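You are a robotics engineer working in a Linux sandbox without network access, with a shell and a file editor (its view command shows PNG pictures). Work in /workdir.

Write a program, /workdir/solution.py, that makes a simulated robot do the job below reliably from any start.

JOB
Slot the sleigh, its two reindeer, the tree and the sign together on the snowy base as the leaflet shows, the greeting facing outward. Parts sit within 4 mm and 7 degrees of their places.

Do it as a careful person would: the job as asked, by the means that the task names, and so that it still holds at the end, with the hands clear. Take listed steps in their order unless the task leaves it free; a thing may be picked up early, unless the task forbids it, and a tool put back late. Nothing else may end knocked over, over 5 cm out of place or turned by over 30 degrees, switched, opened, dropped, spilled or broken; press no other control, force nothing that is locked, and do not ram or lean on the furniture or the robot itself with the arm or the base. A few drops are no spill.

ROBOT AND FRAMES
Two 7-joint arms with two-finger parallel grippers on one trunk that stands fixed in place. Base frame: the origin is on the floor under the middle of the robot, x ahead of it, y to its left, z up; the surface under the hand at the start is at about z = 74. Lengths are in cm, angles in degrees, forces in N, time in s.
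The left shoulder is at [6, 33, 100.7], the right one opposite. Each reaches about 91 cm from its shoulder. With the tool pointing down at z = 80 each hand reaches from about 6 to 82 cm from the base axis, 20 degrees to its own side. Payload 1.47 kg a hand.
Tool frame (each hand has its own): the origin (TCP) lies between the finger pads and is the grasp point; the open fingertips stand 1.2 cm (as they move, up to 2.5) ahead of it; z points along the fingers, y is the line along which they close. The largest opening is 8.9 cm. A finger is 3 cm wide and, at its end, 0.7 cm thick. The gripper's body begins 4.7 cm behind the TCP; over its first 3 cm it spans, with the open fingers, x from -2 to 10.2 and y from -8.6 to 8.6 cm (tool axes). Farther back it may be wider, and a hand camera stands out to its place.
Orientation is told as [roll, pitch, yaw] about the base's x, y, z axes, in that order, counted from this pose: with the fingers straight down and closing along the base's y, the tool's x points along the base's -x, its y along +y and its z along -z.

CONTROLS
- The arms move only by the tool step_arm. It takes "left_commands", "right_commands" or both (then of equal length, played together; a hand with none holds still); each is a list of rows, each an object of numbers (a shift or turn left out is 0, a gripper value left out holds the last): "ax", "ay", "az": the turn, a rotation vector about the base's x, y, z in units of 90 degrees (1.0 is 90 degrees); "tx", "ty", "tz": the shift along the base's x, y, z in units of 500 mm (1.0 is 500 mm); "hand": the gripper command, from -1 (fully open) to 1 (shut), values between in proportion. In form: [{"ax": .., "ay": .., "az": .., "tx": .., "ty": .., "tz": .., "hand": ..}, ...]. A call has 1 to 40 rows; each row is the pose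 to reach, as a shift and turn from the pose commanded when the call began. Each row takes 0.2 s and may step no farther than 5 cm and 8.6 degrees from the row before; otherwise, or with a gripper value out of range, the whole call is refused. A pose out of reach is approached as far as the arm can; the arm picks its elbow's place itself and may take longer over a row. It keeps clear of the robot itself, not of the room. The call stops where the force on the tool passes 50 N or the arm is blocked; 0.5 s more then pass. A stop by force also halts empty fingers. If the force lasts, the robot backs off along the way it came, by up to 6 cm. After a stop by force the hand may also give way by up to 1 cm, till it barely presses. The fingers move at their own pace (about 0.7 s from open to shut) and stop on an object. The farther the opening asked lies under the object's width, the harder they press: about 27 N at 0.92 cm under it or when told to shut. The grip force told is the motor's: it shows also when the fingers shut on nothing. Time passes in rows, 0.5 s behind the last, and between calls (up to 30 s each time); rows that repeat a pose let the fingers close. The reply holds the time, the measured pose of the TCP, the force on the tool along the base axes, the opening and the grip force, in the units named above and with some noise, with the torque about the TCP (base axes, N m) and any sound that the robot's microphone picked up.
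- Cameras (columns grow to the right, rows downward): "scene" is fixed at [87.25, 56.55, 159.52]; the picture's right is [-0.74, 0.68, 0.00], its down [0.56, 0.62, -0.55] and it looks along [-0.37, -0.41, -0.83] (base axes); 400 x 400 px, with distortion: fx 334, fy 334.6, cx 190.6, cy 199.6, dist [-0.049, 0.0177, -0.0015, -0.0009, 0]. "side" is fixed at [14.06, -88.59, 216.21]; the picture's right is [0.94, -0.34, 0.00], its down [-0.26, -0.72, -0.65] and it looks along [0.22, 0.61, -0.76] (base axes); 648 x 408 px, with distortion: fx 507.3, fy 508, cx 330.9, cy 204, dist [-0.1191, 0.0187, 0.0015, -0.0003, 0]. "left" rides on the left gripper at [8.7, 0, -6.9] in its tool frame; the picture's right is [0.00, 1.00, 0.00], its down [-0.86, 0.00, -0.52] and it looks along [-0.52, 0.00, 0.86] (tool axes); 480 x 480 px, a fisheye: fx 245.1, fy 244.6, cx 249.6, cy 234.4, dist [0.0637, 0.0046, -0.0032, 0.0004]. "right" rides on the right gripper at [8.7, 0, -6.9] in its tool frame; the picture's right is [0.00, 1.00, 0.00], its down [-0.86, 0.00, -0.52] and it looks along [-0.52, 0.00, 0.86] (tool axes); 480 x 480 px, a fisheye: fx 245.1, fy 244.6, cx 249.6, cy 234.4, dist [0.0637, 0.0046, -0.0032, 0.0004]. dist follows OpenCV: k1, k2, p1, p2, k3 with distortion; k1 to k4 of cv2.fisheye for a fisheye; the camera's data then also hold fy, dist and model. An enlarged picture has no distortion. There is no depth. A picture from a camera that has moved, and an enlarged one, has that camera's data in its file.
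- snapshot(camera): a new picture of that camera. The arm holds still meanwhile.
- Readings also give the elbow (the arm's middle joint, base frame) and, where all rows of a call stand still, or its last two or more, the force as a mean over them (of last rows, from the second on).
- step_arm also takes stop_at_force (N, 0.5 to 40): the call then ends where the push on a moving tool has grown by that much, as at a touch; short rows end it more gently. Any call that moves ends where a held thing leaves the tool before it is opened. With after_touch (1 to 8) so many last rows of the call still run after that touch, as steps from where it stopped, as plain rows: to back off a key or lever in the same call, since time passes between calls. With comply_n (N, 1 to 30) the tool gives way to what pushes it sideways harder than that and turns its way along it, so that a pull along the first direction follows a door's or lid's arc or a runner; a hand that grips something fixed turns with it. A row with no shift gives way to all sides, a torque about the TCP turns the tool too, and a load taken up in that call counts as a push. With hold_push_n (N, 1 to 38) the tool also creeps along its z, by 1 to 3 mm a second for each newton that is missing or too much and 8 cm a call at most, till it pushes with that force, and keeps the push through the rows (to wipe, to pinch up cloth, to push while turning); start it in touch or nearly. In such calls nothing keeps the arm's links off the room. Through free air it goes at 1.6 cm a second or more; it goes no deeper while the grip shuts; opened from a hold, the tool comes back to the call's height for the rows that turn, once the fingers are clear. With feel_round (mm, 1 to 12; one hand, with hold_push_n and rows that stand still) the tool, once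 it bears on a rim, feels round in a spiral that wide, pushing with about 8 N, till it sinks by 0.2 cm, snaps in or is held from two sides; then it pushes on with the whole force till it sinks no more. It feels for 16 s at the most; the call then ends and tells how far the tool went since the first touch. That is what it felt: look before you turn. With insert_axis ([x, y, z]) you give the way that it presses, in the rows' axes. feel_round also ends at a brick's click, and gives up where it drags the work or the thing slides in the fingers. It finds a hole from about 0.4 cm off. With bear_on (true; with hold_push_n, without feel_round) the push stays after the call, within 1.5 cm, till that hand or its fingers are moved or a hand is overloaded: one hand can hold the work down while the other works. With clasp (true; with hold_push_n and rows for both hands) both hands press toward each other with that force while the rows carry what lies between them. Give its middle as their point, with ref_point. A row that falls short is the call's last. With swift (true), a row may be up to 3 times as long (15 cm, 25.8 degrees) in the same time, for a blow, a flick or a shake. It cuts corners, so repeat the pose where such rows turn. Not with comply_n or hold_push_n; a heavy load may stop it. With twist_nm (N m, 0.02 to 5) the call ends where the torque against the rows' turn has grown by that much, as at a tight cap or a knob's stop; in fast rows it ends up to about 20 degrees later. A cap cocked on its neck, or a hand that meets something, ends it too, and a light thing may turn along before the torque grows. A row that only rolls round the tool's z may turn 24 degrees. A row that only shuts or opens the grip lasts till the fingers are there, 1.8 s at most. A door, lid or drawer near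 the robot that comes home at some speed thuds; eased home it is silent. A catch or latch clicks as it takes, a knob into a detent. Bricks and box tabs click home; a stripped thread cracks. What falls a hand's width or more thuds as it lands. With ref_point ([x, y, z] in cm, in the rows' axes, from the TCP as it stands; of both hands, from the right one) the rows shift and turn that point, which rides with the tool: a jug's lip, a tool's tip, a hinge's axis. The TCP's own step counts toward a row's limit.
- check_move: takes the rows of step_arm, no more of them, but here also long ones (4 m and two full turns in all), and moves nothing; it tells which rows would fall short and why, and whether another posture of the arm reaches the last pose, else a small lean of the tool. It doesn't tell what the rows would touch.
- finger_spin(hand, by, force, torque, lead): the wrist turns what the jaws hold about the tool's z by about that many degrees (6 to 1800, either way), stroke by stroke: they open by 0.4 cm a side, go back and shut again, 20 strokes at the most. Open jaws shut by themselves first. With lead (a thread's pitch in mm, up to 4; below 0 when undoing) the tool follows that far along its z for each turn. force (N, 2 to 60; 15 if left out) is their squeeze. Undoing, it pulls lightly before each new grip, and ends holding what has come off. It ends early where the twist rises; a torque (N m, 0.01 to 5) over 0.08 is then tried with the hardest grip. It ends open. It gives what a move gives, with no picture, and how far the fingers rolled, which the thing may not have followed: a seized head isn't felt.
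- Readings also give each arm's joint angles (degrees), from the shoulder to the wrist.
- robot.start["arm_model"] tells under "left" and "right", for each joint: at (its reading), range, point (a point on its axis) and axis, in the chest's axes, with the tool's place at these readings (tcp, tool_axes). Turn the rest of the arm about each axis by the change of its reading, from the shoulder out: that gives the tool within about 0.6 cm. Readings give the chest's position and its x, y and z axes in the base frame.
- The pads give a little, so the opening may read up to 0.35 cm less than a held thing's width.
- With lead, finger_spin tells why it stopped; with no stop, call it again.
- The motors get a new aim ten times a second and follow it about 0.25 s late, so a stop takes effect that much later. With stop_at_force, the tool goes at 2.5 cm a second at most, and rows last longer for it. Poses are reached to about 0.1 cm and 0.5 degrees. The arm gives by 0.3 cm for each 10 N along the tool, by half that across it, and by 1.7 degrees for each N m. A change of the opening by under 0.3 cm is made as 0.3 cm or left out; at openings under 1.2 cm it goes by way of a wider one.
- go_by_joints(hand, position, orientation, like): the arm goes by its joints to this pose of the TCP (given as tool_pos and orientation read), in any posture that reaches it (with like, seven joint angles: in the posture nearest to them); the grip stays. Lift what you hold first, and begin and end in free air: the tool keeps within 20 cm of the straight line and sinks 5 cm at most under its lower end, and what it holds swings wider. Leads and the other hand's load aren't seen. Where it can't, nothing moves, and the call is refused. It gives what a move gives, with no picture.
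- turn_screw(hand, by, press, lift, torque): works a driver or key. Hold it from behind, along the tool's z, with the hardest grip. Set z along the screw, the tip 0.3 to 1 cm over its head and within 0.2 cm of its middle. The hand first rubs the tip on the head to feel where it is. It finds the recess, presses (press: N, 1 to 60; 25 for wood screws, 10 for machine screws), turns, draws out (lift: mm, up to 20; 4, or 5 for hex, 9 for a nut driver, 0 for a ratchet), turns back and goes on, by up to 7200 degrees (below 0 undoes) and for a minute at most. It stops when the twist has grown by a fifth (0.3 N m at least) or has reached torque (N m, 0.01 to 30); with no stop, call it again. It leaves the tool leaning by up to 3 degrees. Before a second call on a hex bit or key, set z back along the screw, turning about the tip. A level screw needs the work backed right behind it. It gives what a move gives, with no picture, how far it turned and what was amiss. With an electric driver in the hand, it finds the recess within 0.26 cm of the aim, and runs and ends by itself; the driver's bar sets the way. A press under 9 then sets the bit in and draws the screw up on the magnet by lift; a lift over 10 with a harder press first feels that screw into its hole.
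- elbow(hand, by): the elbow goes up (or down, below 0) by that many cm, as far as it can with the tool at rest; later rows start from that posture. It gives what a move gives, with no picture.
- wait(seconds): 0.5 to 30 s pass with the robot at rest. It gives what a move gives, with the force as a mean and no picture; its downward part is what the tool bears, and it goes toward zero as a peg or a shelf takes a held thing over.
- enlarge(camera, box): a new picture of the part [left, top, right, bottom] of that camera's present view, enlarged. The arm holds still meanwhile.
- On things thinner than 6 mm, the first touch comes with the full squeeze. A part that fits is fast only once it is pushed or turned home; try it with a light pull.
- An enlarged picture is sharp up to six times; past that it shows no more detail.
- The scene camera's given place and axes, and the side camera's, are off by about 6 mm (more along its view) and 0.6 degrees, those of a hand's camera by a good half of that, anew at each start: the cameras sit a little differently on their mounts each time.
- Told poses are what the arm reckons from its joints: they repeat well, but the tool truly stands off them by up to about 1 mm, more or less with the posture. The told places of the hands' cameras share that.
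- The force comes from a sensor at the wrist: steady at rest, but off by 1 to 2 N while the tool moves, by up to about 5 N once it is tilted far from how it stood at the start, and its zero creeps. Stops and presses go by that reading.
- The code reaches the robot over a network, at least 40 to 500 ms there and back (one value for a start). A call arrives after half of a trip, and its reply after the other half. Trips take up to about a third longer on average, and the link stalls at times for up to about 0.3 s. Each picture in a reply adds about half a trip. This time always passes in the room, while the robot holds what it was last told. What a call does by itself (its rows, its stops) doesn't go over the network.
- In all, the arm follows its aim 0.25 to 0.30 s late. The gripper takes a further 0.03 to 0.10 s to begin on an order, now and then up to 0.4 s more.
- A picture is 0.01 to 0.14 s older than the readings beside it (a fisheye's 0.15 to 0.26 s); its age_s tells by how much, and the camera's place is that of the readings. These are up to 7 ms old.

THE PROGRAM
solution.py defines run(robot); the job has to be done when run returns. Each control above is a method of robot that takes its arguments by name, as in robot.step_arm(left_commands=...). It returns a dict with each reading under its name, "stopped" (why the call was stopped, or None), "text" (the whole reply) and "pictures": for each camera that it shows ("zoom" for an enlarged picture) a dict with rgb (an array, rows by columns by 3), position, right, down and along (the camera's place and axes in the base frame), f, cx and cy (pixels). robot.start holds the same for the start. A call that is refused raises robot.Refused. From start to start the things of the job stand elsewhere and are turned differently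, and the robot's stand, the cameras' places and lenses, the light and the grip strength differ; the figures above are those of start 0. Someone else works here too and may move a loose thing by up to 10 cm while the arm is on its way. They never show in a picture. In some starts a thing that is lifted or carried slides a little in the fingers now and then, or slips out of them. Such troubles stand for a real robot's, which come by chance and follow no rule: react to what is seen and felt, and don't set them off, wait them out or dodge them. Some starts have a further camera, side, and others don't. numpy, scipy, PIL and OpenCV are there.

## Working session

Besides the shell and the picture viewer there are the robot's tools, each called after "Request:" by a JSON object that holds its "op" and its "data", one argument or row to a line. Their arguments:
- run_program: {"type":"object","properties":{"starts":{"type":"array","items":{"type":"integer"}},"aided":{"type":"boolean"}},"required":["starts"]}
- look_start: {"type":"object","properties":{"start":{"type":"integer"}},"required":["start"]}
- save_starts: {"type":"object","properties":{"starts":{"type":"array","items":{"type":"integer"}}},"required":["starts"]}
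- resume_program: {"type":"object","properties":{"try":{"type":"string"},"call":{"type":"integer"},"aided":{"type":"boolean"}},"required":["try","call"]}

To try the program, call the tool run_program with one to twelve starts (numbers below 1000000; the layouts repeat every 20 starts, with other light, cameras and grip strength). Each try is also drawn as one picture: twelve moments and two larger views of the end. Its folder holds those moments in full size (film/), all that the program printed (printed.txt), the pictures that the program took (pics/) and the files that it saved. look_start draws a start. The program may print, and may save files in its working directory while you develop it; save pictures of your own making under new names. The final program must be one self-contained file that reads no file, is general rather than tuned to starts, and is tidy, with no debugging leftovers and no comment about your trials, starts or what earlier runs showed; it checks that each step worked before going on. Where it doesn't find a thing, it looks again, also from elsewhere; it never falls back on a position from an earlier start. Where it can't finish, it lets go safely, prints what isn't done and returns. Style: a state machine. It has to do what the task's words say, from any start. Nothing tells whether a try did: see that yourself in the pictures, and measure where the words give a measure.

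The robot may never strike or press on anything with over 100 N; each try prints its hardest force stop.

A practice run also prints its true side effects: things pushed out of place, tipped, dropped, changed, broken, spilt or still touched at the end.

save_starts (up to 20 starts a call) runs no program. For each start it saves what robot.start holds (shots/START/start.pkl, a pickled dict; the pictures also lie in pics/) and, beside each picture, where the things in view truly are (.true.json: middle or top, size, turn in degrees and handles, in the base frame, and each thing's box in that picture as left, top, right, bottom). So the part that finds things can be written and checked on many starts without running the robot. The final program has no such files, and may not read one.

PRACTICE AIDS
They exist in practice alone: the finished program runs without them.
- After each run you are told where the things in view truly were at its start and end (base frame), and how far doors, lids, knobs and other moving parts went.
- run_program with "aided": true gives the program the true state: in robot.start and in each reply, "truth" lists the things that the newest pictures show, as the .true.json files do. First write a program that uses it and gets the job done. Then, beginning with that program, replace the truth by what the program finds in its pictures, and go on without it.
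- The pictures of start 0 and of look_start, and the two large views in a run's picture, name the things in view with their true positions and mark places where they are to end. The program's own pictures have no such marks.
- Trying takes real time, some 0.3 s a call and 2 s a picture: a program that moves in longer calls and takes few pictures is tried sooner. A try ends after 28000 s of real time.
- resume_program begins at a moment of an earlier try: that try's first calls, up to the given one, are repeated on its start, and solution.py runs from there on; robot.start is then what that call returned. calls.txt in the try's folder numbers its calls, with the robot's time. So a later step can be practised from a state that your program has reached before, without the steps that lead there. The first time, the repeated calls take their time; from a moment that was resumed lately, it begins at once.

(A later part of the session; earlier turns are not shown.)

```bash
cd /workdir; cat src/c_arm.py
```

```text
# ------------------------------------------------------------------ the arms

FULL_OPENING, PLATE_OPENING = 8.88, 1.3
SHOULDER = np.array([6, 33, 0])
WRIST_BACK, WRIST_OFFSET, ARM_LENGTH = 24.7, 7.6, 64.8
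PARKING = (34, 50, 101, -90)
EASY_POSTURE = [0, 0, 0, 110, 0, 75, 60]


class Trouble(Exception):
    """A step did not work."""


class Dropped(Trouble):
    """The part has left the fingers."""


def tool_at(position, yaw, tilt=(0, 0)):
    """The tool pointing down at this yaw, then tilted about the x and y of the base frame."""
    return pose(position, (*tilt, 0)) @ flat(0, 0, 0, yaw) @ DOWN


def tilt_of(T):
    return angle_between(T[..., :3, 2], -UP)


def yaw_and_tilt(T):
    tilt = unit(np.cross(-UP, T[:3, 2])) * tilt_of(T)
    return yaw_of(pose(turn=-tilt) @ T @ DOWN), tilt[:2]


def difference(T, start):
    """The shift and the turn, along the base axes, that lead from start to T."""
    return T[:3, 3] - start[:3, 3], turn_of(T @ inv(start))


def bridged(start, poses):
    """The poses, with more between them wherever a step is too long for one row."""
    rows = []
    for T in poses:
        shift, turn = difference(T, start)
        count = int(max(np.linalg.norm(shift) / 4.9, np.linalg.norm(turn) / 8.5)) + 1
        rows += [pose(start[:3, 3] + a * shift, a * turn) @ pose(-start[:3, 3]) @ start for a in np.arange(1, count) / count]
        rows.append(T)
        start = T
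    return rows


def gap_to_line(points, a, b):
    """How near, seen from above, these points come to the line from a to b."""
    points, way = np.atleast_2d(points)[:, :2] - a[:2], b[:2] - a[:2]
    along = np.clip(points @ way / (way @ way + 1e-9), 0, 1)
    return np.linalg.norm(points - along[:, None] * way, axis=1).min()


class Arm:
    """One arm with its gripper and camera. A held part has the arm as its parent."""

    def __init__(self, rig, side):
        self.rig, self.side = rig, side
        self.sign = 1 if side == 'left' else -1
        self.shoulder = SHOULDER * [1, self.sign, 1] + rig.robot.start['chest position']
        self.lens = Lens(rig.robot.start['pictures'][side])
        self.mount_error = np.eye(4)
        self.held, self.held_width = None, 0.
        self.read(rig.robot.start)
        self.aim = self.pose

    def read(self, reply):
        readings = {key[len(self.side) + 1:]: value for key, value in reply.items() if key.startswith(self.side)}
        if 'tool_pos' not in readings:
            return
        self.width, self.joints = readings['width'], np.array(readings['joint angles'])
        turn = Rotation.from_euler('xyz', readings['orientation'], degrees=True).as_rotvec(degrees=True)
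        self.body = Body('hand', hand_solids(self.rounded_width), 2)
        self.body.local = pose(readings['tool_pos'], turn) @ DOWN

    @property
    def pose(self):
        return self.body.pose

    @property
    def rounded_width(self):
        return round(float(np.clip(self.width, 0, FULL_OPENING)), 1)

    @property
    def other(self):
        return self.rig.arms['right' if self.side == 'left' else 'left']

    @property
    def is_wound(self):
        """Whether the empty arm has got into a posture with joints near their ends."""
        return self.held is None and (abs(self.joints[[0, 1, 2, 4]]) > [115, 90, 115, 115]).any()

    def on_own_side(self, x, y, z, yaw):
        """A pose given for the left arm, mirrored for the right one."""
        return tool_at((x, self.sign * y, z), self.sign * yaw)

    # -- what it can reach; T may be a stack of poses

    def span(self, T):
        """The line from the shoulder to the wrist."""
        return T[..., :3, 3] - WRIST_BACK * T[..., :3, 2] - self.shoulder

    def slack(self, T):
        """By how much the arm is longer than this pose needs."""
        along, across = (self.span(T) * T[..., :3, 2]).sum(-1), np.cross(self.span(T), T[..., :3, 2])
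        return ARM_LENGTH - np.hypot(along, np.linalg.norm(across, axis=-1) - WRIST_OFFSET)

    def forearm(self, T):
        """About how the forearm points, along the tool's axes, with the elbow up."""
        span = self.span(T)
        bend = np.sqrt(np.maximum(ARM_LENGTH ** 2 - (span ** 2).sum(-1, keepdims=True), 1))
        way = unit(span - bend * unit(np.cross(np.cross(span, UP), span)))
        return np.einsum('...i,...ij->j...', way, T[..., :3, :3])

    def roll_at(self, T):
        """About where the last joint stands at this pose; its range ends short of half a turn."""
        x, y, _ = self.forearm(T)
        return wrap(180 - self.sign * np.degrees(np.arctan2(y, -x)))

    def strain(self, T):
        """A cost for a last joint near its ends, a straight wrist, and an arm that is stretched, folded or drawn in."""
        span, slack = self.span(T), self.slack(T)
        excesses = [np.maximum(abs(self.roll_at(T)) - 125, 0) ** 2 / 200, 25 * (self.forearm(T)[2] - .85), .3 * (1.5 - slack),
                    .4 * (slack - 41), .5 * (20 - np.hypot(span[..., 0], span[..., 1])), .6 * (4 - span[..., 0])]
        return np.maximum(excesses, 0).sum(0)

    def leaned(self, T):
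        """The pose with the wrist leaned toward the shoulder as far as it takes to reach it."""
        axis = unit(np.cross(T[:3, 3] - self.shoulder, UP))
        out = T.copy()
        for angle in np.arange(.5, 45, .5):
            if self.slack(out) >= 1:
                break
            out[:3, :3] = pose(turn=axis * angle)[:3, :3] @ T[:3, :3]
        return out

    def hang(self, poses):
        """How far, at most, the hand and its load hang below the TCP at these poses."""
        points = np.vstack([hand_points(self.rounded_width), hand_points(PLATE_OPENING)])
        if self.held is not None:
            points = np.vstack([points, apply(self.held.local, self.held.rim)])
        return -(points @ np.array(poses)[:, 2, :3].T).min()

    def clear_height(self, T):
        """The height of the TCP at which the hand and its load pass over everything on the way to T."""
        top = max(self.rig.obstacles(self.held)[:, 2].max(), TABLE_Z + 11)
        return top + self.hang([self.pose] + self.line(self.pose, T, self.joints[6])) + 2

    # -- moving

    def step(self, rows, end=None, **options):
        """Plays the rows, which lead to the given end. Returns why they stopped early, or None.

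        Rows count from the commanded pose, which is kept as aim; readings only nudge that.
        """
        stopped = self.rig.call('step_arm', **{self.side + '_commands': rows}, **options)['stopped']
        if stopped or 'hold_push_n' in options:
            self.aim = self.pose
        elif end is not None:
            shift, turn = difference(self.pose, end)
            gain = .12 if np.linalg.norm(shift) < .4 and np.linalg.norm(turn) < 2 else 1
            self.aim = pose(end[:3, 3] + gain * shift, gain * turn) @ pose(-end[:3, 3]) @ end
        self.rig.check_loads()
        return stopped

    def follow(self, poses, opening=None, **options):
        """Goes through the poses, one to a row. Returns why it stopped early, or None."""
        while poses:
            poses, rows = bridged(self.aim, poses), []
            for T in poses[:40]:
                shift, turn = difference(T, self.aim)
                if np.linalg.norm(turn) > 160:
                    break
                rows.append(dict(zip(('tx', 'ty', 'tz', 'ax', 'ay', 'az'), map(float, np.r_[shift / 50, turn / 90]))))
            if opening is not None:
                rows[0]['hand'] = float(1 - 2 * opening / FULL_OPENING)
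            stopped = self.step(rows, poses[len(rows) - 1], **options)
            if stopped:
                return stopped
            poses = poses[len(rows):]
        return None

    def line(self, start, end, roll=None, pace=4.0):
        """Rows along the straight line; from this roll they turn the way that keeps the last joint in range."""
        (yaw, tilt), (end_yaw, end_tilt) = yaw_and_tilt(start), yaw_and_tilt(end)
        shift, spin = end[:3, 3] - start[:3, 3], wrap(end_yaw - yaw)

        def at(share):
            return self.leaned(tool_at(start[:3, 3] + share * shift, yaw + share * spin, tilt + share * (end_tilt - tilt)))

        if roll is not None:
            rolls = self.roll_at(np.array([at(share) for share in np.linspace(0, 1, 16)]))
            spin -= 360 * self.sign * round((roll + wrap(np.diff(np.r_[roll, rolls])).sum()) / 360)
        count = int(max(np.linalg.norm(shift) * 8 / pace, abs(spin), np.linalg.norm(end_tilt - tilt), 1))
        fine = [at(share) for share in np.arange(1, count + 1) / count]
        sizes = [max(np.linalg.norm(d) / pace, np.linalg.norm(w) / 7) for d, w in map(difference, fine, [start] + fine)]
        done = np.cumsum(sizes)
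        rows = int(np.ceil(done[-1] * 1.15 + 1))
        marks = done[-1] * (np.arange(1, rows) - .5) / max(rows - 1, 1)
        return [fine[k] for k in np.searchsorted(done, marks)] + [fine[-1]]

    @staticmethod
    def must(stopped):
        if stopped:
            raise Trouble(stopped)

    def move(self, T, pace=3.0, **options):
        """A short straight move. Returns why it stopped early, or None."""
        return self.follow(self.line(self.pose, T, pace=pace), **options)

    def travel(self, T, opening=None):
        """Goes up to a height that clears everything, across, and down to T."""
        if self.is_wound:
            self.unwind()
        self.other.make_way(self.pose[:3, 3], T[:3, 3])
        self.fly(T, opening)

    def fly(self, T, opening=None):
        start, clear = self.pose, self.clear_height(T)
        up, over, poses = start, at_height(T, max(T[2, 3], clear)), []
        if clear > start[2, 3] + .3:
            up = at_height(start, clear)
            poses = self.line(start, up, pace=3)
            if opening is not None:
                self.must(self.follow(poses))
                poses = []
        poses += self.line(up, over, self.joints[6])
        if over[2, 3] > T[2, 3] + .3:
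            poses += self.line(over, T, pace=3)
        self.must(self.follow(poses + poses[-1:], opening))
        shift, turn = difference(poses[-1], self.pose)
        if np.linalg.norm(shift) > 1.5 or np.linalg.norm(turn) > 4:
            raise Trouble('the ' + self.side + ' arm did not get there')

    def park(self):
        parking = self.on_own_side(*PARKING)
        if self.is_wound:
            self.unwind()
        elif np.linalg.norm(self.pose[:3, 3] - parking[:3, 3]) > 3:
            self.fly(parking)

    def make_way(self, start, end):
        """Parks the arm if the other hand would come near it on this line."""
        hand = apply(self.pose, [[0, 0, 0], [0, 0, -WRIST_BACK]])
        if self.held is None and gap_to_line(hand, start, end) < min(20, gap_to_line(hand, start, start) - 1):
            self.park()

    def unwind(self):
        """Parks the arm in a posture that leaves all its joints room to turn."""
        parking = self.on_own_side(*PARKING)
        height = max(self.clear_height(parking) + 6, parking[2, 3])
        if self.pose[2, 3] < height - 3:
            self.move(at_height(self.pose, height))
        orientation = Rotation.from_matrix((parking @ DOWN)[:3, :3]).as_euler('xyz', degrees=True)
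        try:
            self.rig.call('go_by_joints', hand=self.side, position=at_height(parking, height)[:3, 3].tolist(),
                          orientation=orientation.tolist(), like=EASY_POSTURE)
            self.aim = self.pose
        except Trouble:
            self.fly(parking)

    def grip(self, opening):
        self.step([{'hand': float(1 - 2 * opening / FULL_OPENING)}])

    def take(self, part, grasp):
        """Notes that the pads hold the part, which they have drawn into line with this grasp."""
        error = inv(self.pose) @ part.pose @ grasp
        if isinstance(part.parent, Arm):
            part.parent.held = None
        part.attach(self, pose(error[:3, 3] * [1, 0, 1], turn_of(error) * [0, 1, 0]) @ inv(grasp))
        self.held, self.held_width, part.shelved = part, self.width, False

    # -- looking

    def view(self, picture):
        return View(picture, self, self.pose, [arm.body for arm in self.rig.arms.values()])

    def snapshot(self):
        return self.view(self.rig.call('snapshot', camera=self.side)['pictures'][self.side])

    def look(self, point, size=290):
        """An enlarged picture of so many of the fisheye's pixels round this point."""
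        pixel = self.lens.pixels(apply(inv(self.pose @ CAMERA_MOUNT @ self.mount_error), point))
        middle = np.clip(pixel, size / 2, 480 - size / 2)
        box = [int(value) for value in np.r_[middle - size / 2, middle + size / 2]]
        return self.view(self.rig.call('enlarge', camera=self.side, box=box)['pictures']['zoom'])


class Rig:
    """The robot, its two arms, and the things that it knows of."""

    def __init__(self, robot):
        self.robot = robot
        self.arms = {side: Arm(self, side) for side in ('left', 'right')}
        self.base = make_base()
        self.racks = {side: make_rack(side) for side in self.arms}
        self.slabs = [self.base, *self.racks.values()]
        self.edge = 30.0
        self.parts = []
        for kind, side, home, goal, mates in LEAFLET:
            self.parts.append(Part(kind, self.racks[side], home, goal, [self.parts[k] for k in mates]))

    def call(self, control, **arguments):
        try:
            reply = getattr(self.robot, control)(**arguments)
        except self.robot.Refused as refusal:
            raise Trouble(str(refusal)) from refusal
        for arm in self.arms.values():
            arm.read(reply)
        return reply

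    def check_loads(self):
        for arm in self.arms.values():
            if arm.held is not None and arm.width < max(arm.held_width / 2, arm.held_width - .7):
                part, arm.held = arm.held, None
                part.lose()
                raise Dropped('the ' + part.name + ' slipped out')

    def group(self, slab):
        """The base or a rack with the parts that stand or lie on it."""
        return [slab] + [part for part in self.parts if part.parent is slab]

    @property
    def scene(self):
        """All bodies whose places are known."""
        return [body for body in self.slabs + self.parts
                if body.local is not None and (not isinstance(body.parent, Body) or body.parent.local is not None)]

    def obstacles(self, *but):
        """Points all over the parts."""
        parts = [body for body in self.scene if isinstance(body, Part) and body not in but]
        return np.vstack([apply(part.pose, part.surface) for part in parts] + [[0, 0, TABLE_Z]])

    def ground(self, points, margin=0.):
        """The height of the table, the base or a rack under each point."""
        return np.max([slab.heights(points, margin) for slab in self.slabs], 0)
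```

```bash
cd /workdir; cat src/d_plan.py
```

```text
# ------------------------------------------------------------------ grasps

# grasp is the tool's pose in the part's frame; goal is None where the other hand has to take the part over.
Plan = collections.namedtuple('Plan', 'arm width grasp goal')
MOST_TILT = 50


def opening_for(width):
    return round(float(width) + 1, 1)


def as_table(found):
    """Grasps given as (merit, width, pose of the fingertips), as three arrays with the tool either way round."""
    rows = [(merit, width, tip @ flat(0, 0, -tip_lead(width), yaw)) for merit, width, tip in found for yaw in (0, 180)]
    return tuple(np.array(column) for column in zip(*rows))


def pinches(solid, xs, ys, angles):
    """Grasps by the faces of a plate, with the fingertips at these places in its plane and turned by these angles."""
    pad = np.array(list(itertools.product(np.linspace(-1.4, 1.4, 15), [0], -np.linspace(.1, 3.7, 19))))
    for x, y, angle in itertools.product(xs, ys, angles):
        tip = flat(x, y, 0, angle) @ UPRIGHT
        touching = apply(tip, pad)[:, :2]
        touching = touching[solid.covers(touching)]
        if len(touching) >= 20:
            middle = touching.mean(0)
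            radius = np.linalg.norm(touching - middle, axis=1).mean()
            yield radius * min(len(touching) / 80, 1) ** .5 - .1 * abs(middle[0]) - .05 * abs(x), PLY, tip


def spans_across(solid):
    """Where pads hold a plate by its edges without turning it: merit, width, pose, and whether both edges are straight."""
    outline = np.vstack([np.linspace(a, b, int(np.linalg.norm(b - a) / .05) + 2)
                         for a, b in zip(solid.loops[0], np.roll(solid.loops[0], 1, 0))])
    inside = solid.grid(.1)[:, :2]
    middle = inside[solid.covers(inside)].mean(0)
    for angle in range(0, 180, 3):
        across = flat(*middle, 0, angle)
        x, y = ((outline - middle) @ across[:2, :2]).T
        for place in .35 * np.arange(np.ceil(x.min() / .35), x.max() / .35):
            aside = abs(x - place)
            low, high = y[aside < 1.5].min(), y[aside < 1.5].max()
            one, two = (x[(aside < 1.15) & touching] - place for touching in (y < low + .05, y > high - .05))
            if not (len(one) and len(two) and 1.2 < high - low < 7.85):
                continue
            lever = min(one.max() - two.min(), two.max() - one.min())
            slope = max(y[aside < 1.9].max() - high, low - y[aside < 1.9].min()) / .4
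            if lever > -.04 * (high - low) and slope < .3:
                off_middle = max(one.min(), two.min(), -one.max(), -two.max(), 0)
                merit = .35 * min(lever, 2) - 2 * slope - .3 * off_middle - .1 * abs(place) - .04 * (high - low - 2)
                straight = all(np.histogram(side, 4, (-.6, .6))[0].all() for side in (one, two))
                yield merit, high - low, across @ flat(place, (low + high) / 2), straight


def edge_grasps(solid):
    """Grasps across a plate by its edges, from either face; on straight edges also with a corner of the pads."""
    for merit, width, span, straight in spans_across(solid):
        for face, pitch, depth in itertools.product((0, 180), (0, -20, 20, -35, 35) if straight else (0,), (.2, .45)):
            corner = flat(np.sign(pitch) * (PAD_WIDTH / 2 - .3), 0, -.3 * abs(np.tan(np.radians(pitch))))
            tip = span @ pose(turn=(0, face, 0)) @ flat(0, 0, depth) @ pose(turn=(0, pitch, 0)) @ corner
            yield merit + .6 * depth - .01 * abs(pitch), width, tip


@functools.lru_cache(maxsize=None)
def fitting_grasps(kind):
    """The grasps from above in which a part can be slotted in, as merits, widths and poses."""
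    if kind == 'seat':
        return as_table([(1 + depth - .02 * abs(tilt), 5.6, pose((0, 0, -depth + .027 * abs(tilt)), (tilt, 0, 0))
                          @ flat(0, 0, 0, 90) @ DOWN) for depth in (.5, .2) for tilt in (0, -15, 15)])
    solid = Solid(OUTLINES[kind], 0, PLY, 'brown', 'burnt')
    heights = np.arange(max(1, solid.hi[1] - {'wall': 7.2, 'leg': 2.9}.get(kind, 3.8)), solid.hi[1], .1)
    return as_table([(merit - .015 * abs(angle), width, UPRIGHT @ tip) for angle in (0, -15, 15, -28, 28)
                     for merit, width, tip in pinches(solid, np.arange(-2.4, 2.5, .3), heights, [angle])])


@functools.lru_cache(maxsize=None)
def fetching_grasps(kind):
    """All the grasps in which a part that lies anyhow can be picked up, as merits, widths and poses."""
    solid = Solid(OUTLINES[kind], -PLY / 2, PLY / 2, 'brown', 'burnt')
    xs, ys = (np.arange(solid.lo[k], solid.hi[k], .7) for k in (0, 1))
    frame = np.eye(4) if kind == 'seat' else UPRIGHT
    found = itertools.chain(edge_grasps(solid), pinches(solid, xs, ys, range(0, 360, 20)))
    return as_table([(merit, width, frame @ tip) for merit, width, tip in found])


# ------------------------------------------------------------------ planning


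def clearance(T, width, points):
    """The least distance from the gripper, at pose T, to these points; the pads may come nearest."""
    middles, halves = hand_extents(round(float(width), 1))
    points = apply(inv(T), points)
    points = points[(abs(points - [3, 0, -10]) < [9, 9.5, 13.5]).all(1)]
    if not len(points):
        return 10.
    gaps = (abs(points[:, None] - middles) - halves).max(2).min(0)
    gaps[2:] -= .1
    return gaps.min()


def headroom(rig, T, width):
    """The least height of the gripper over the table, the base and the racks."""
    points = apply(T, hand_points(round(float(width), 1)))
    points = points[points[:, 2] < TABLE_Z + 3]
    return (points[:, 2] - rig.ground(points, .15)).min() if len(points) else 1.


def way_out(T):
    """The most upward direction in which the pads slide off what lies between them."""
    return unit(UP - T[2, 1] * T[:3, 1])


def has_room(rig, T, width, points, margin=.19):
    """Whether the open hand comes down to T past these points and can close to this width there."""
    opening, lowest = opening_for(width), margin - .07 if width == PLY else -.08
    return (all(clearance(shifted(T, way_out(T) * back), opening, points) >= margin for back in (0, .8, 2, 4, 7))
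            and min(headroom(rig, T, opening), headroom(rig, T, width)) >= lowest)


def near(points, spot, radius):
    return points[np.linalg.norm(points[:, :2] - spot[:2], axis=1) < radius]


def can_place(rig, part, width, grasp, goal, margin=.19):
    T = rig.base.pose @ goal @ grasp
    return has_room(rig, T, width, near(rig.obstacles(part), T[:3, 3], 16), margin)


def placing_strain(rig, arm, part, grasps, goal):
    hovers = raised(rig.base.pose @ goal @ grasps, part.travel + 1)
    return arm.strain(hovers) + np.minimum(2 * np.maximum(1.2 - arm.slack(hovers), 0), 2)


def picking_strain(arm, part, grasps):
    """A cost for picking the part up in each of these grasps: infinite where the arm cannot, high where it has missed."""
    picks = part.pose @ grasps
    able = (tilt_of(picks) < MOST_TILT) & ((arm.slack(picks) > .5) | part.shelved)
    costs = arm.strain(raised(picks, 1)) + np.maximum(tilt_of(picks) - 30, 0) / 50
    for missed in part.missed:
        alike = (abs(grasps[:, :3, 1] @ missed[:3, 1]) > .95) & (grasps[:, :3, 2] @ missed[:3, 2] > .9)
        costs += alike * np.maximum(.6 - .2 * np.linalg.norm((grasps - missed)[:, :3, 3], axis=1), 0)
    return np.where(able, costs, np.inf)


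def best_first(worths, least):
    """The (key, index, worth) of all entries over the least worth in this dict of arrays, from the best down."""
    entries = [(key, k, worth[k]) for key, worth in worths.items() for k in np.flatnonzero(worth > least)]
    return sorted(entries, key=lambda entry: -entry[2])


def plan_direct(rig, part):
    """The best plan in which one hand picks the part up and slots it in, or None."""
    merits, widths, grasps = fitting_grasps(part.name)
    points, worths = near(rig.obstacles(), part.centre, 24), {}
    for arm in [rig.arms[part.rack.side]] if part.shelved else rig.arms.values():
        for which, goal in enumerate(part.goals):
            rolling = abs(arm.roll_at(part.pose @ grasps) - arm.roll_at(rig.base.pose @ goal @ grasps)) / 2000
            worths[arm, which] = (merits - rolling - picking_strain(arm, part, grasps)
                                  - placing_strain(rig, arm, part, grasps, goal))
    for (arm, which), k, _ in best_first(worths, -30):
        goal = part.goals[which]
        if has_room(rig, part.pose @ grasps[k], widths[k], points) and can_place(rig, part, widths[k], grasps[k], goal):
            return Plan(arm, widths[k], grasps[k], goal)
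    return None


def hands_clear(one, one_width, two, two_width, margin=.4):
    """Whether two hands, at these poses, keep apart while they open and close on these widths."""
    return all(clearance(T, opening_for(width), apply(other, hand_points(round(float(gap), 1)))) > margin
               for T, width, other, other_width in ((one, one_width, two, two_width), (two, two_width, one, one_width))
               for gap in (other_width, opening_for(other_width)))


def meeting_place(rig, giver, part, held, grasp):
    """The cost and the pose of the part at which two hands, in these grasps, best meet in the air."""
    down = unit(held[:3, 2] + grasp[:3, 2] + .001 * grasp[:3, 0])
    left = unit(grasp[:3, 2] - held[:3, 2]) * giver.sign
    level = np.eye(4)
    level[:3, :3] = [np.cross(down, left), left, -down]
    level[:3, :3] = Rotation.from_matrix(level[:3, :3]).as_matrix()
    level = level @ pose(-part.middle)
    points = np.vstack([part.rim, apply(held, hand_points(FULL_OPENING)), apply(grasp, hand_points(FULL_OPENING))])
    between = (rig.base.pose[1, 3] + rig.racks[giver.side].pose[1, 3]) / 2
    top, options, costs = max(rig.obstacles(part)[:, 2].max(), TABLE_Z + 8), [], []
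    for roll, pitch, yaw in itertools.product((0, -20, 20), (0, -25, 25), (0, -25, 25, -50, 50)):
        T = flat(0, 0, 0, yaw) @ pose(turn=(roll, pitch, 0)) @ level
        height = top + 3 - apply(T, points)[:, 2].min()
        for x, y in itertools.product((42, 50), (0, 8, 16, 24)):
            options.append(flat(x, between - giver.sign * y, height) @ T)
            costs.append((abs(roll) + abs(pitch) + abs(yaw) + y) / 150)
    options, costs = np.array(options), np.array(costs)
    for arm, T in ((giver, options @ held), (giver.other, options @ grasp)):
        costs += arm.strain(T) + np.maximum(6 - arm.slack(T), 0) / 2 + np.maximum(tilt_of(T) - 65, 0) / 25
    return costs.min(), options[costs.argmin()]


def plan_meeting(rig, giver, part, held, width):
    """How the other hand takes over a part in this grasp: the worth, its plan and the part's pose; or None."""
    taker, best, tried = giver.other, None, 0
    merits, widths, grasps = (column[::1 + 2 * (len(column) // 1200)] for column in fitting_grasps(part.name))
    worths = {which: merits - placing_strain(rig, taker, part, grasps, goal) for which, goal in enumerate(part.goals)}
    for which, k, worth in best_first(worths, -8):
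        if tried == 12 or (best is not None and worth < best[0] + .2):
            break
        plan = Plan(taker, widths[k], grasps[k], part.goals[which])
        if (hands_clear(held, width, plan.grasp, plan.width) and can_place(rig, part, *plan[1:])
                and clearance(plan.grasp, opening_for(plan.width), part.surface) > .19):
            cost, T = meeting_place(rig, giver, part, held, plan.grasp)
            tried += 1
            if cost < 4 and (best is None or worth - cost > best[0]):
                best = (worth - cost, plan, T)
    return best


def ways_to_fetch(rig, part, least=-3, most=None):
    """The worths and plans, all unlike and from the best down, by which a hand can pick the part up anyhow."""
    merits, widths, grasps = fetching_grasps(part.name)
    points, found = near(rig.obstacles(), part.centre, 24), []
    worths = {arm: merits - picking_strain(arm, part, grasps) for arm in rig.arms.values()}
    for arm, k, worth in best_first(worths, least)[:most]:
        if any(arm is plan.arm and abs(grasps[k] - plan.grasp)[:3].max() < .45 for plan in found):
            continue
        if has_room(rig, part.pose @ grasps[k], widths[k], points):
            found.append(Plan(arm, widths[k], grasps[k], None))
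            yield worth, found[-1]


def plan_relay(rig, part):
    """The best plan to pick the part up anyhow, if possible so that the other hand can take it over; or None."""
    if part.name == 'seat' and part.pose[2, 2] > 0:
        part.local = part.local @ OVER
    options = []
    for worth, plan in itertools.islice(ways_to_fetch(rig, part), 24):
        if sum(total > 1.5 * worth for total, _ in options) > 1:
            break
        meeting = plan_meeting(rig, plan.arm, part, plan.grasp, plan.width)
        options.append((1.5 * worth + (-5 if meeting is None else meeting[0]), plan))
    return max(options, key=lambda option: option[0])[1] if options else None


def roominess(rig, arm, part, spots):
    """How much room the part has round each of these spots of the table, and how easily the arm reaches it there."""
    taken = np.vstack([apply(body.pose, body.rim[::2]) for body in rig.scene if body is not part])
    gaps = cKDTree(taken[:, :2]).query(spots[:, :2])[0]
    slack = arm.slack(np.array([tool_at((x, y, TABLE_Z + 4), 0) for x, y, _ in spots]))
    awkward = np.maximum(abs(slack - 22) - 16, 0) + np.maximum(rig.edge + 14 - spots[:, 0], 0) / 2
    return np.minimum(gaps, 11) * (rig.ground(spots) == TABLE_Z) - awkward - abs(slack - 22) / 50


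def free_spot(rig, arm):
    """The point of the table, between the racks, where the arm best lays down what it holds."""
    ys = [rack.pose[1, 3] for rack in rig.racks.values()]
    spots = np.array(list(itertools.product(np.arange(rig.edge + 9, 62, 2), np.arange(min(ys), max(ys), 2), [TABLE_Z])))
    return spots[roominess(rig, arm, arm.held, spots).argmax()]


# ------------------------------------------------------------------ pushing a part into the open


def resting(rig, part, T):
    """The pose in which a part that lies about flat at T rests on what is under it."""
    points, normal = apply(T, part.surface), T[:3, :3] @ part.normal
    under = points[(points - apply(T, part.middle)) @ normal * normal[2] < 0]
    rows = np.c_[under[:, :2] - under[:, :2].mean(0), np.ones(len(under))]
    plane = linprog([0, 0, 1], -rows, -rig.ground(under, -.15), bounds=(None, None)).x
    if abs(normal[2]) < .8 or plane is None:
        return T
    turn = np.degrees(np.cross(normal * np.sign(normal[2]), unit(np.r_[-plane[:2], 1])))
    return pose(np.r_[under[:, :2].mean(0), plane[2]], turn) @ pose(-under.mean(0)) @ T


def pushing_pose(rig, arm, part, way, yaw):
    """The pose at which the shut fingers stand just behind the part, to push it this way; or None."""
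    points = apply(part.pose, part.surface)
    lane = points[abs((points - part.centre) @ np.cross(UP, way)) < 1]
    rear = lane[lane @ way < (lane @ way).min() + .5]
    T = arm.leaned(tool_at(rear.mean(0) - 2.5 * way + 4 * UP, yaw))
    tips = apply(T, hand_points(0))
    T = shifted(T, np.r_[rear.mean(0)[:2], rear[:, 2].min() - .2] - tips[tips[:, 2] < tips[:, 2].min() + .3].mean(0))
    for back in np.arange(1, 4, .3):
        start = shifted(T, -back * way)
        start = raised(start, max(.05 - headroom(rig, start, 0), 0))
        if clearance(start, 0, points) > .4:
            return start if clearance(shifted(start, 1.5 * way), 0, points) < -.15 and arm.strain(start) < 3 else None
    return None


def free_run(rig, part, T, way):
    """How far the shut fingers, from T, can push the part this way before either meets something."""
    others, points = near(rig.obstacles(part), part.centre, 40), apply(part.pose, part.surface[::2])
    tree = cKDTree(np.vstack([others, [0, 0, 0]]))
    if any(clearance(shifted(T, way_out(T) * back), 0, others) < .3 for back in (0, 2, 4, 7)):
        return 0
    gap, sunk = min(tree.query(points)[0].min() - .05, .3), max((rig.ground(points) - points[:, 2]).max(), 0)
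    for run in np.arange(.5, 14, .5):
        hand, moved = shifted(T, run * way), points + max(run - .5, 0) * way
        if (clearance(hand, 0, others) < .3 or not 0 < headroom(rig, hand, 0) < headroom(rig, T, 0) + .3
                or tree.query(moved)[0].min() < gap or (rig.ground(moved) - moved[:, 2]).max() > sunk + .15):
            break
    return run - .5


def plan_push(rig, part):
    """The arm, its starting pose and its shift, by which the part is best pushed to where it can be taken; or None."""
    parent, local, start, options = part.parent, part.local, part.pose, []
    ys = [rack.pose[1, 3] for rack in rig.racks.values()]
    for heading in range(0, 360, 15):
        way, pushes = flat(0, 0, 0, heading)[:3, 0], []
        for arm, spin in itertools.product(rig.arms.values(), (0, 90, 180, 270)):
            T = pushing_pose(rig, arm, part, way, heading + spin)
            if T is not None and tilt_of(T) < 40:
                run = free_run(rig, part, T, way)
                pushes.append((run - arm.strain(T) - tilt_of(T) / 10 + spin % 180 / 90, run, arm, T))
        _, run, arm, T = max(pushes, key=lambda push: push[0], default=(0, 0, None, None))
        for length in {min(run, length) for length in (3, 6, 9, 13) if run > 1.5}:
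            part.attach(None, resting(rig, part, shifted(start, (length - .5) * way)))
            x, y, _ = part.centre
            if x > rig.edge + 7 and (min(ys) < y < max(ys) or abs(y) < abs(apply(start, part.middle)[1])):
                worths = [worth + 1.5 for worth, _ in itertools.islice(ways_to_fetch(rig, part, -1.5, 120), 3)]
                room_there = max(roominess(rig, hand, part, part.centre[None])[0] for hand in rig.arms.values())
                options.append((sum(worths) + room_there / 3 - length / 10 - tilt_of(T) / 40, arm, T, length * way))
            part.attach(parent, local)
    return max(options, key=lambda option: option[0])[1:] if options else None


# ------------------------------------------------------------------ sliding things into reach


def overreach(slab_pose, places):
    """By how much the farthest of these points of a slab, each given with its arm, is out of easy reach."""
    return max(2 - min(arm.slack(tool_at(apply(slab_pose, point), 0)) for arm, point in places), 0)


def between(start, end, count):
    """Flat poses from start to end, evenly spaced."""
    shift, turn = difference(end, start)
    return [pose(start[:3, 3] + a * shift, (0, 0, yaw_of(start) + a * turn[2])) for a in np.linspace(0, 1, count)]


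def room(rig, slab, T):
    """The gaps from the base or a rack, at pose T, to the other two, to loose parts and to the table's near edge."""
    corners = oblong(0, 0, *slab.size[:2])
    rim = np.vstack([np.linspace(a, b, 40) for a, b in zip(corners, np.roll(corners, 1, 0))])
    rim = apply(T, np.c_[rim, np.zeros(len(rim))])
    pairs = [(other.pose, other.size, rim) for other in rig.slabs if other is not slab]
    pairs += [(T, slab.size, apply(part.pose, part.rim)) for part in rig.group(None)[1:] if part.local is not None]
    gaps = [(abs(apply(inv(P), points)[:, :2]) - np.array(size[:2]) / 2).max(1).min() for P, size, points in pairs]
    return np.r_[gaps, rim[:, 0].min() - rig.edge]


def way_is_free(rig, slab, target):
    least = np.minimum(room(rig, slab, slab.pose) - .1, 2)
    return all((room(rig, slab, T) >= least).all() for T in between(slab.pose, target, 9)[::-1])


def base_target(rig, places):
    """The nearest pose to which the base can slide so that these places are within easy reach."""
    start, options = rig.base.pose, []
    for x, y, yaw in itertools.product(np.arange(-18, 3, 1.5), np.arange(-12, 13, 1.5), range(-28, 29, 7)):
        T = flat(x, y) @ start @ flat(0, 0, 0, yaw)
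        options.append((8 * overreach(flat(.8, 0) @ T, places) + np.hypot(x, y) + .35 * abs(yaw), T))
    return next(T for _, T in sorted(options, key=lambda option: option[0]) if way_is_free(rig, rig.base, T))


def handle_width(slab):
    return PLY if slab.name == 'base' else 2 * RAIL_SPAN


def handles(rig, slab):
    """Grasps to slide a rack by its rails or the base by a part, as (that body, tool in the slab's frame)."""
    if slab is not rig.base:
        return [(slab, flat(x, y, tip_lead(2 * RAIL_SPAN) + .15, yaw) @ DOWN)
                for x, y, yaw in itertools.product(np.arange(-6, 6.1, .5), RACK_ROWS[slab.side], (0, 180))]
    firm = [part for part in rig.group(slab)[1:] if part.name != 'seat' and part.misfit(slab)[1] < 1]
    return [(part, part.local @ grasp) for part in firm
            for merit, _, grasp in zip(*fitting_grasps(part.name)) if merit > .5 and tilt_of(grasp) < 1]


def plan_slide(rig, slab, target):
    """The arm, the body and the grasp, low and near the middle, by which to slide the base or a rack to the target."""
    found, worths, opening = handles(rig, slab), {}, opening_for(handle_width(slab))
    grasps = np.array([grasp for _, grasp in found]).reshape(-1, 4, 4)
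    levers = np.linalg.norm(grasps[:, :3, 3] @ slab.pose[:3, :3].T * [.3, 1, 1.5], axis=1)
    for arm in rig.arms.values():
        ends = np.array([slab.pose @ grasps, target @ grasps])
        costs = levers + (5 * arm.strain(ends) + 4 * np.maximum(2 - arm.slack(ends), 0) - arm.slack(ends) / 20).sum(0)
        worths[arm] = np.where((np.ptp(arm.roll_at(ends), axis=0) < 150) & (arm.slack(ends[0]) > 0), -costs, -np.inf)
    points = near(rig.obstacles(), slab.pose[:3, 3], 35)
    for arm, k, _ in best_first(worths, -np.inf):
        T = slab.pose @ grasps[k]
        if (all(clearance(raised(T, up), opening, points) >= .25 for up in (0, .8, 2, 4, 7))
                and headroom(rig, T, opening) > .1):
            return (arm, *found[k])
    raise Trouble('no room to take hold of the ' + slab.name)
```

```bash
cd /workdir; cat src/e_find.py
```

```text
# ------------------------------------------------------------------ finding things

LOOKOUTS = ((52, 40, 106, -90), (42, 22, 108, -30), (60, 24, 102, -70), (36, 44, 102, -50))


def aimed_at(target, yaw, distance, tilt=(0, 0)):
    """The tool's pose from which its camera has the target in full view, ahead of the fingers."""
    T = tool_at((0, 0, 0), yaw, tilt)
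    T[:3, 3] = target - apply(T @ CAMERA_MOUNT, distance * np.array([0, -.17, .985]))
    return T


def hover_over(arm, target, roll, distance, lean=0, opening=None):
    """Takes the camera over the target, with the last joint at about this roll and the wrist leaned back."""
    away = target - arm.shoulder
    yaw = np.degrees(np.arctan2(away[1], away[0])) + arm.sign * (roll - 180)
    T = aimed_at(target, yaw, distance, lean * unit(np.cross(away, UP))[:2])
    arm.travel(at_height(T, max(T[2, 3], arm.clear_height(T) - 1)), opening)


def refit(rig, slab, views, focus):
    """Fits the base or a rack to the views, with its parts or else bare. Keeps the old pose where they disagree."""
    before, needed = slab.local, slice(0 if slab is rig.base else 1, 2)
    for targets, span in itertools.product((rig.group(slab), [slab]), (.6, 2)):
        place = slider(slab, (0, 1, 2, 5), apply(inv(slab.pose), focus))
        match = fit(views, targets, rig.scene, place, (1, 1, .08, 3), (span, span, 0, 1 + span))
        agrees = match.share() > .6 and match.support[needed].min() > .55 and match.support[0] > .3
        if match.count() > 60 and agrees and match.spread[needed].max() < .08:
            return True
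        slab.local = before
    return False


def search(rig, slab, views, near_to=None):
    """Searches wide views for the base or a rack. Returns whether it was found."""
    table, group = TableMap(views, TABLE_Z + slab.size[2]), rig.group(slab)
    before, best = slab.local, (.55, None)
    for candidate in slab_candidates(table, slab, 4, near_to):
        view = min(views, key=lambda view: np.linalg.norm(view.camera[:3, 3] - candidate[:3, 3]))
        slab.local = candidate
        match = fit([view], group if near_to is None else [slab], group, slider(slab, (0, 1, 5)), (1, 1, 3), (.8, .8, 3))
        score = (match.share() + match.support[:2].min()) / 2
        if match.count() > 150 and score > best[0]:
            best = (score, slab.local)
    slab.local = before if best[1] is None else best[1]
    return best[1] is not None


def find_again(rig, arm, slab):
    """Finds the base or a rack that is no longer where it was, from one place after another."""
    last = slab.pose
    for roll, near_to in ((None, last), (90, last), (-90, last), (20, None)):
        if roll is None:
            arm.travel(at_height(arm.pose, max(arm.clear_height(arm.pose), 97)))
        else:
            hover_over(arm, last[:3, 3], roll, 30)
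        if search(rig, slab, [arm.snapshot()], near_to):
            return
    raise Trouble('the ' + slab.name + ' is not to be seen')


def sight(rig, arm, slab, focus):
    """Looks at a point of the base or a rack from where the arm is. Returns the view if the slab is there."""
    view = arm.look(focus)
    return view if refit(rig, slab, [view], focus) else None


def calibrate(rig, arm):
    """Finds how the arm's camera truly sits on its mount, from the base seen in several postures."""
    base, views, sightings = rig.base, [], []
    marks = np.c_[np.vstack(SLOTS), np.zeros(4 * len(SLOTS))]
    arm.other.park()
    for roll, lean, distance in ((115, 0, 20), (60, 22, 26), (0, 0, 20), (-60, 22, 26), (-115, 0, 20)):
        focus = apply(base.pose, (-2.5, 0, 0))
        hover_over(arm, focus, roll, distance, lean)
        view = arm.look(focus)
        place = slider(base, range(6), (-2.5, 0, 0))
        match = fit([view], rig.group(base), rig.scene, place, (1, 1, .4, 1, 1, 3), (2, 2, 0, 0, 0, 3))
        pixels = view.pixels(apply(base.pose, marks))
        level = flat(*base.pose[:2, 3], TABLE_Z + BASE_SIZE[2], yaw_of(base.pose))
        place(np.zeros(6))
        if match.count() < 100 or match.support[:2].min() < .55:
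            return False
        base.local = level
        views.append(view)
        sightings.append((view.contains(pixels), pixels))

    def placer():
        move_base, mount = slider(base, (0, 1, 2, 5)), arm.mount_error

        def place(x):
            move_base(x[6:])
            arm.mount_error = mount @ twist(x[:6])
        return place

    def misfit(x):
        place(x)
        errors = [(view.pixels(apply(base.pose, marks)) - pixels)[inside].ravel()
                  for view, (inside, pixels) in zip(views, sightings)]
        return np.concatenate(errors + [4 * x / priors])

    before, place, priors = arm.mount_error, placer(), np.array([.4, .4, .4, .6, .6, .6, 2, 2, .04, 3])
    if np.abs(misfit(least_squares(misfit, np.zeros(10)).x)[:-10]).mean() > 3:
        arm.mount_error = before
        return False
    fit(views, rig.group(base), rig.scene, placer(), priors / 8, reach=6)
    return True


# ------------------------------------------------------------------ watching from the side


def watch(watcher, target, across):
    """Posts an arm where its camera sees the other hand work at the target, about along this closing line."""
    options = []
    for yaw, distance, spin in itertools.product(range(0, 360, 10), (43, 50), (0, -30, 30)):
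        heading = flat(0, 0, 0, yaw)[:3, 0]
        T = aimed_at(target, yaw, distance, 34 * np.cross(heading, UP)[:2])
        T = pose(target, spin * unit(target - (T @ CAMERA_MOUNT)[:3, 3])) @ pose(-target) @ T
        askew = min(angle_between(heading, across), angle_between(heading, -across))
        gap = gap_to_line(apply(T, [[0, 0, 0], [0, 0, -WRIST_BACK]]), watcher.other.shoulder, target)
        crossed = np.cross(target - watcher.other.shoulder, T[:3, 3] - target)[2] * watcher.sign < 0
        cost = (watcher.strain(T) + max(4 - watcher.slack(T), 0) + (askew / 50) ** 4 + max(21 - gap, 0) / 3 + 20 * crossed
                + distance / 40 + abs(spin) / 100 + np.linalg.norm(T[:3, 3] - watcher.pose[:3, 3]) / 100)
        options.append((cost, T))
    T = min(options, key=lambda option: option[0])[1]
    shift, turn = difference(T, watcher.pose)
    if np.linalg.norm(shift) > 3 or np.linalg.norm(turn) > 5:
        watcher.travel(T)


def side_view(rig, watcher, focus, size=150):
    """A picture whose camera is set right by what it shows of the base, or None if that does not agree."""
    view = watcher.look(focus, size)
    told = view.told

    def place(x):
        view.told = told @ twist(x)

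    match = fit([view], rig.group(rig.base), rig.scene, place, (.1, .1, .1, .4, .4, .3), (0, 0, 0, .8, .8, 0))
    return view if match.count() > 60 and match.share() > .55 else None


def fit_slip(rig, arm, view):
    """Finds how the held part has slid between the pads. Returns by how far, or None if it is not seen."""
    part, before = arm.held, arm.held.local
    for spans in ((.8, 1.2, 8), (2.2, 2.8, 20)):
        match = fit([view], [part], rig.scene, slider(part, (0, 2, 4), part.middle, arm.pose), (1, 1, 8), spans)
        if match.count() > 30 and match.share() > .65 and match.support.min() > .5:
            if (abs(match.x) < 2 * match.spread + [.08, .08, .8]).all():
                part.local = before
            return abs(apply(part.local, part.rim) - apply(before, part.rim)).max()
        part.local = before
    return None


def fit_load(rig, arm, views):
    """Finds just how a part that was picked up anyhow sits in the hand. Returns whether it is seen."""
    part, before = arm.held, arm.held.local
    for spans in ((.5, 0, .5, 0, 5, 5), (1.8, 0, 1, 0, 15, 9)):
        fit(views, [part], rig.scene, slider(part, range(6), part.middle, arm.pose), (.8, .3, .5, 4, 9, 7), spans)
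        match = fit(views, [part], rig.scene, slider(part, range(6), part.middle, arm.pose), (.3, .2, .3, 3, 5, 3))
        if match.count() > 60 and match.share() > .65:
            return True
        part.local = before
    return False


def sits_right(rig, part, views, if_hidden=False):
    """Whether the views show the part in its place on the base."""
    for spans in (None, (.6, 0, .8, 0, 0, 0)):
        match = fit(views, [part], rig.scene, slider(part, range(6), part.middle), (.15, .15, .3, 3, 3, 2), spans)
        shift, angle = part.misfit(rig.base)
        part.local = part.goal
        if match.count() < 40:
            return if_hidden
        if match.share() > .6:
            return np.linalg.norm(shift) < .33 and angle < 5.5
    return False


def knocked_off(rig, views):
    """The parts on the base that the views plainly show to be out of their places."""
    match = fit(views, rig.group(rig.base), rig.scene, slider(rig.base, (0, 1)), (.01, .01))
    mounted = [part for part in rig.group(rig.base)[1:] if part.local is part.goal]
    return [part for part in mounted
            if match.count(part) > 80 and match.share(part) < .3 and not sits_right(rig, part, views, True)]


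def faces_wrong_way(rig, view, sign):
    """Whether the view shows the dark line of letters on what is taken for the sign's back, or none on its front."""
    side = np.sign(apply(inv(sign.pose), view.camera[:3, 3])[1])
    points = np.array([[(x, side * PLY / 2, z) for x in np.linspace(-3.5, 3.5, 57)] for z in (1.15, 1.7, 1.9, 2.5)])
    pixels, bodies = view.pixels(apply(sign.pose, points)), rig.scene + view.hands
    clear = (view.cast(pixels.reshape(-1, 2), bodies)[2] == bodies.index(sign)).reshape(4, -1).all(0)
    if clear.sum() < 8:
        return False
    light = view.sample(pixels)[:, clear, 0].mean(1)
    return (light[1:3].mean() < .92 * light[[0, 3]].mean()) != (side < 0)


# ------------------------------------------------------------------ looking for lost parts


def settle(rig, part):
    """Lays a part that is seen lying onto what bears it, and makes that its parent."""
    T = resting(rig, part, part.pose)
    if abs(apply(T, part.rim) - apply(part.pose, part.rim)).max() < .45:
        part.local = T
    bearers = [slab for slab in rig.slabs if slab.heights(part.centre[None])[0] > TABLE_Z]
    part.attach(bearers[0] if bearers else None)


def locate(rig, part, views):
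    """Searches the views for a lost part, however it stands or lies. Returns whether it was found."""
    silhouettes, found = [Silhouette(view, part, rig.scene) for view in views], []
    starts = [(T, None) for _, T in likely_poses(part, silhouettes, 6)]
    starts += [(T, (2, 0, 1, 0, 10, 0)) for T in (part.rack.pose @ part.home, rig.base.pose @ part.goal)]
    stencil = Stencil(part)
    for T, spans in starts:
        part.local = T
        match = fit(views, [part], rig.scene, slider(part, range(6), part.middle), (.4, .3, .4, 6, 6, 6), spans, 5)
        filled = stencil.score(silhouettes, part.pose[None, :3, :3], apply(part.pose, stencil.middle)[None])[0]
        if match.count() > 80 and match.share() > .7 and filled > 0:
            found.append((match.share() + filled / 4, part.pose))
    part.local = max(found, key=lambda option: option[0])[1] if found else None
    if part.local is None:
        return False
    if part.name == 'seat' and part.local[2, 2] < 0:
        part.local = part.local @ OVER
    if part.name not in ('wall', 'body') and part.local[:3, 0] @ part.last_pose[:3, 0] < 0:
        part.local = part.local @ flat(0, 0, 0, 180)
    settle(rig, part)
    return True


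def look_round(rig, spot):
    """Views of this spot from four sides; the base and the racks in them are found anew."""
    spot = np.r_[max(spot[0], rig.edge + 4), spot[1], TABLE_Z + 2]
    slacks = {arm: arm.slack(tool_at(spot + 17 * UP, 0)) for arm in rig.arms.values()}
    arm, views = max(slacks, key=lambda arm: slacks[arm] if slacks[arm] < 45 else 45 - slacks[arm]), []
    arm.other.park()
    for roll in (110, 35, -35, -110):
        hover_over(arm, spot, roll, 26, opening=FULL_OPENING)
        views.append(arm.look(spot, 330))
    for slab in rig.slabs:
        if len(near(apply(slab.pose, slab.rim), spot, 9)) and not refit(rig, slab, views, spot):
            search(rig, slab, views, slab.pose)
    return views
```

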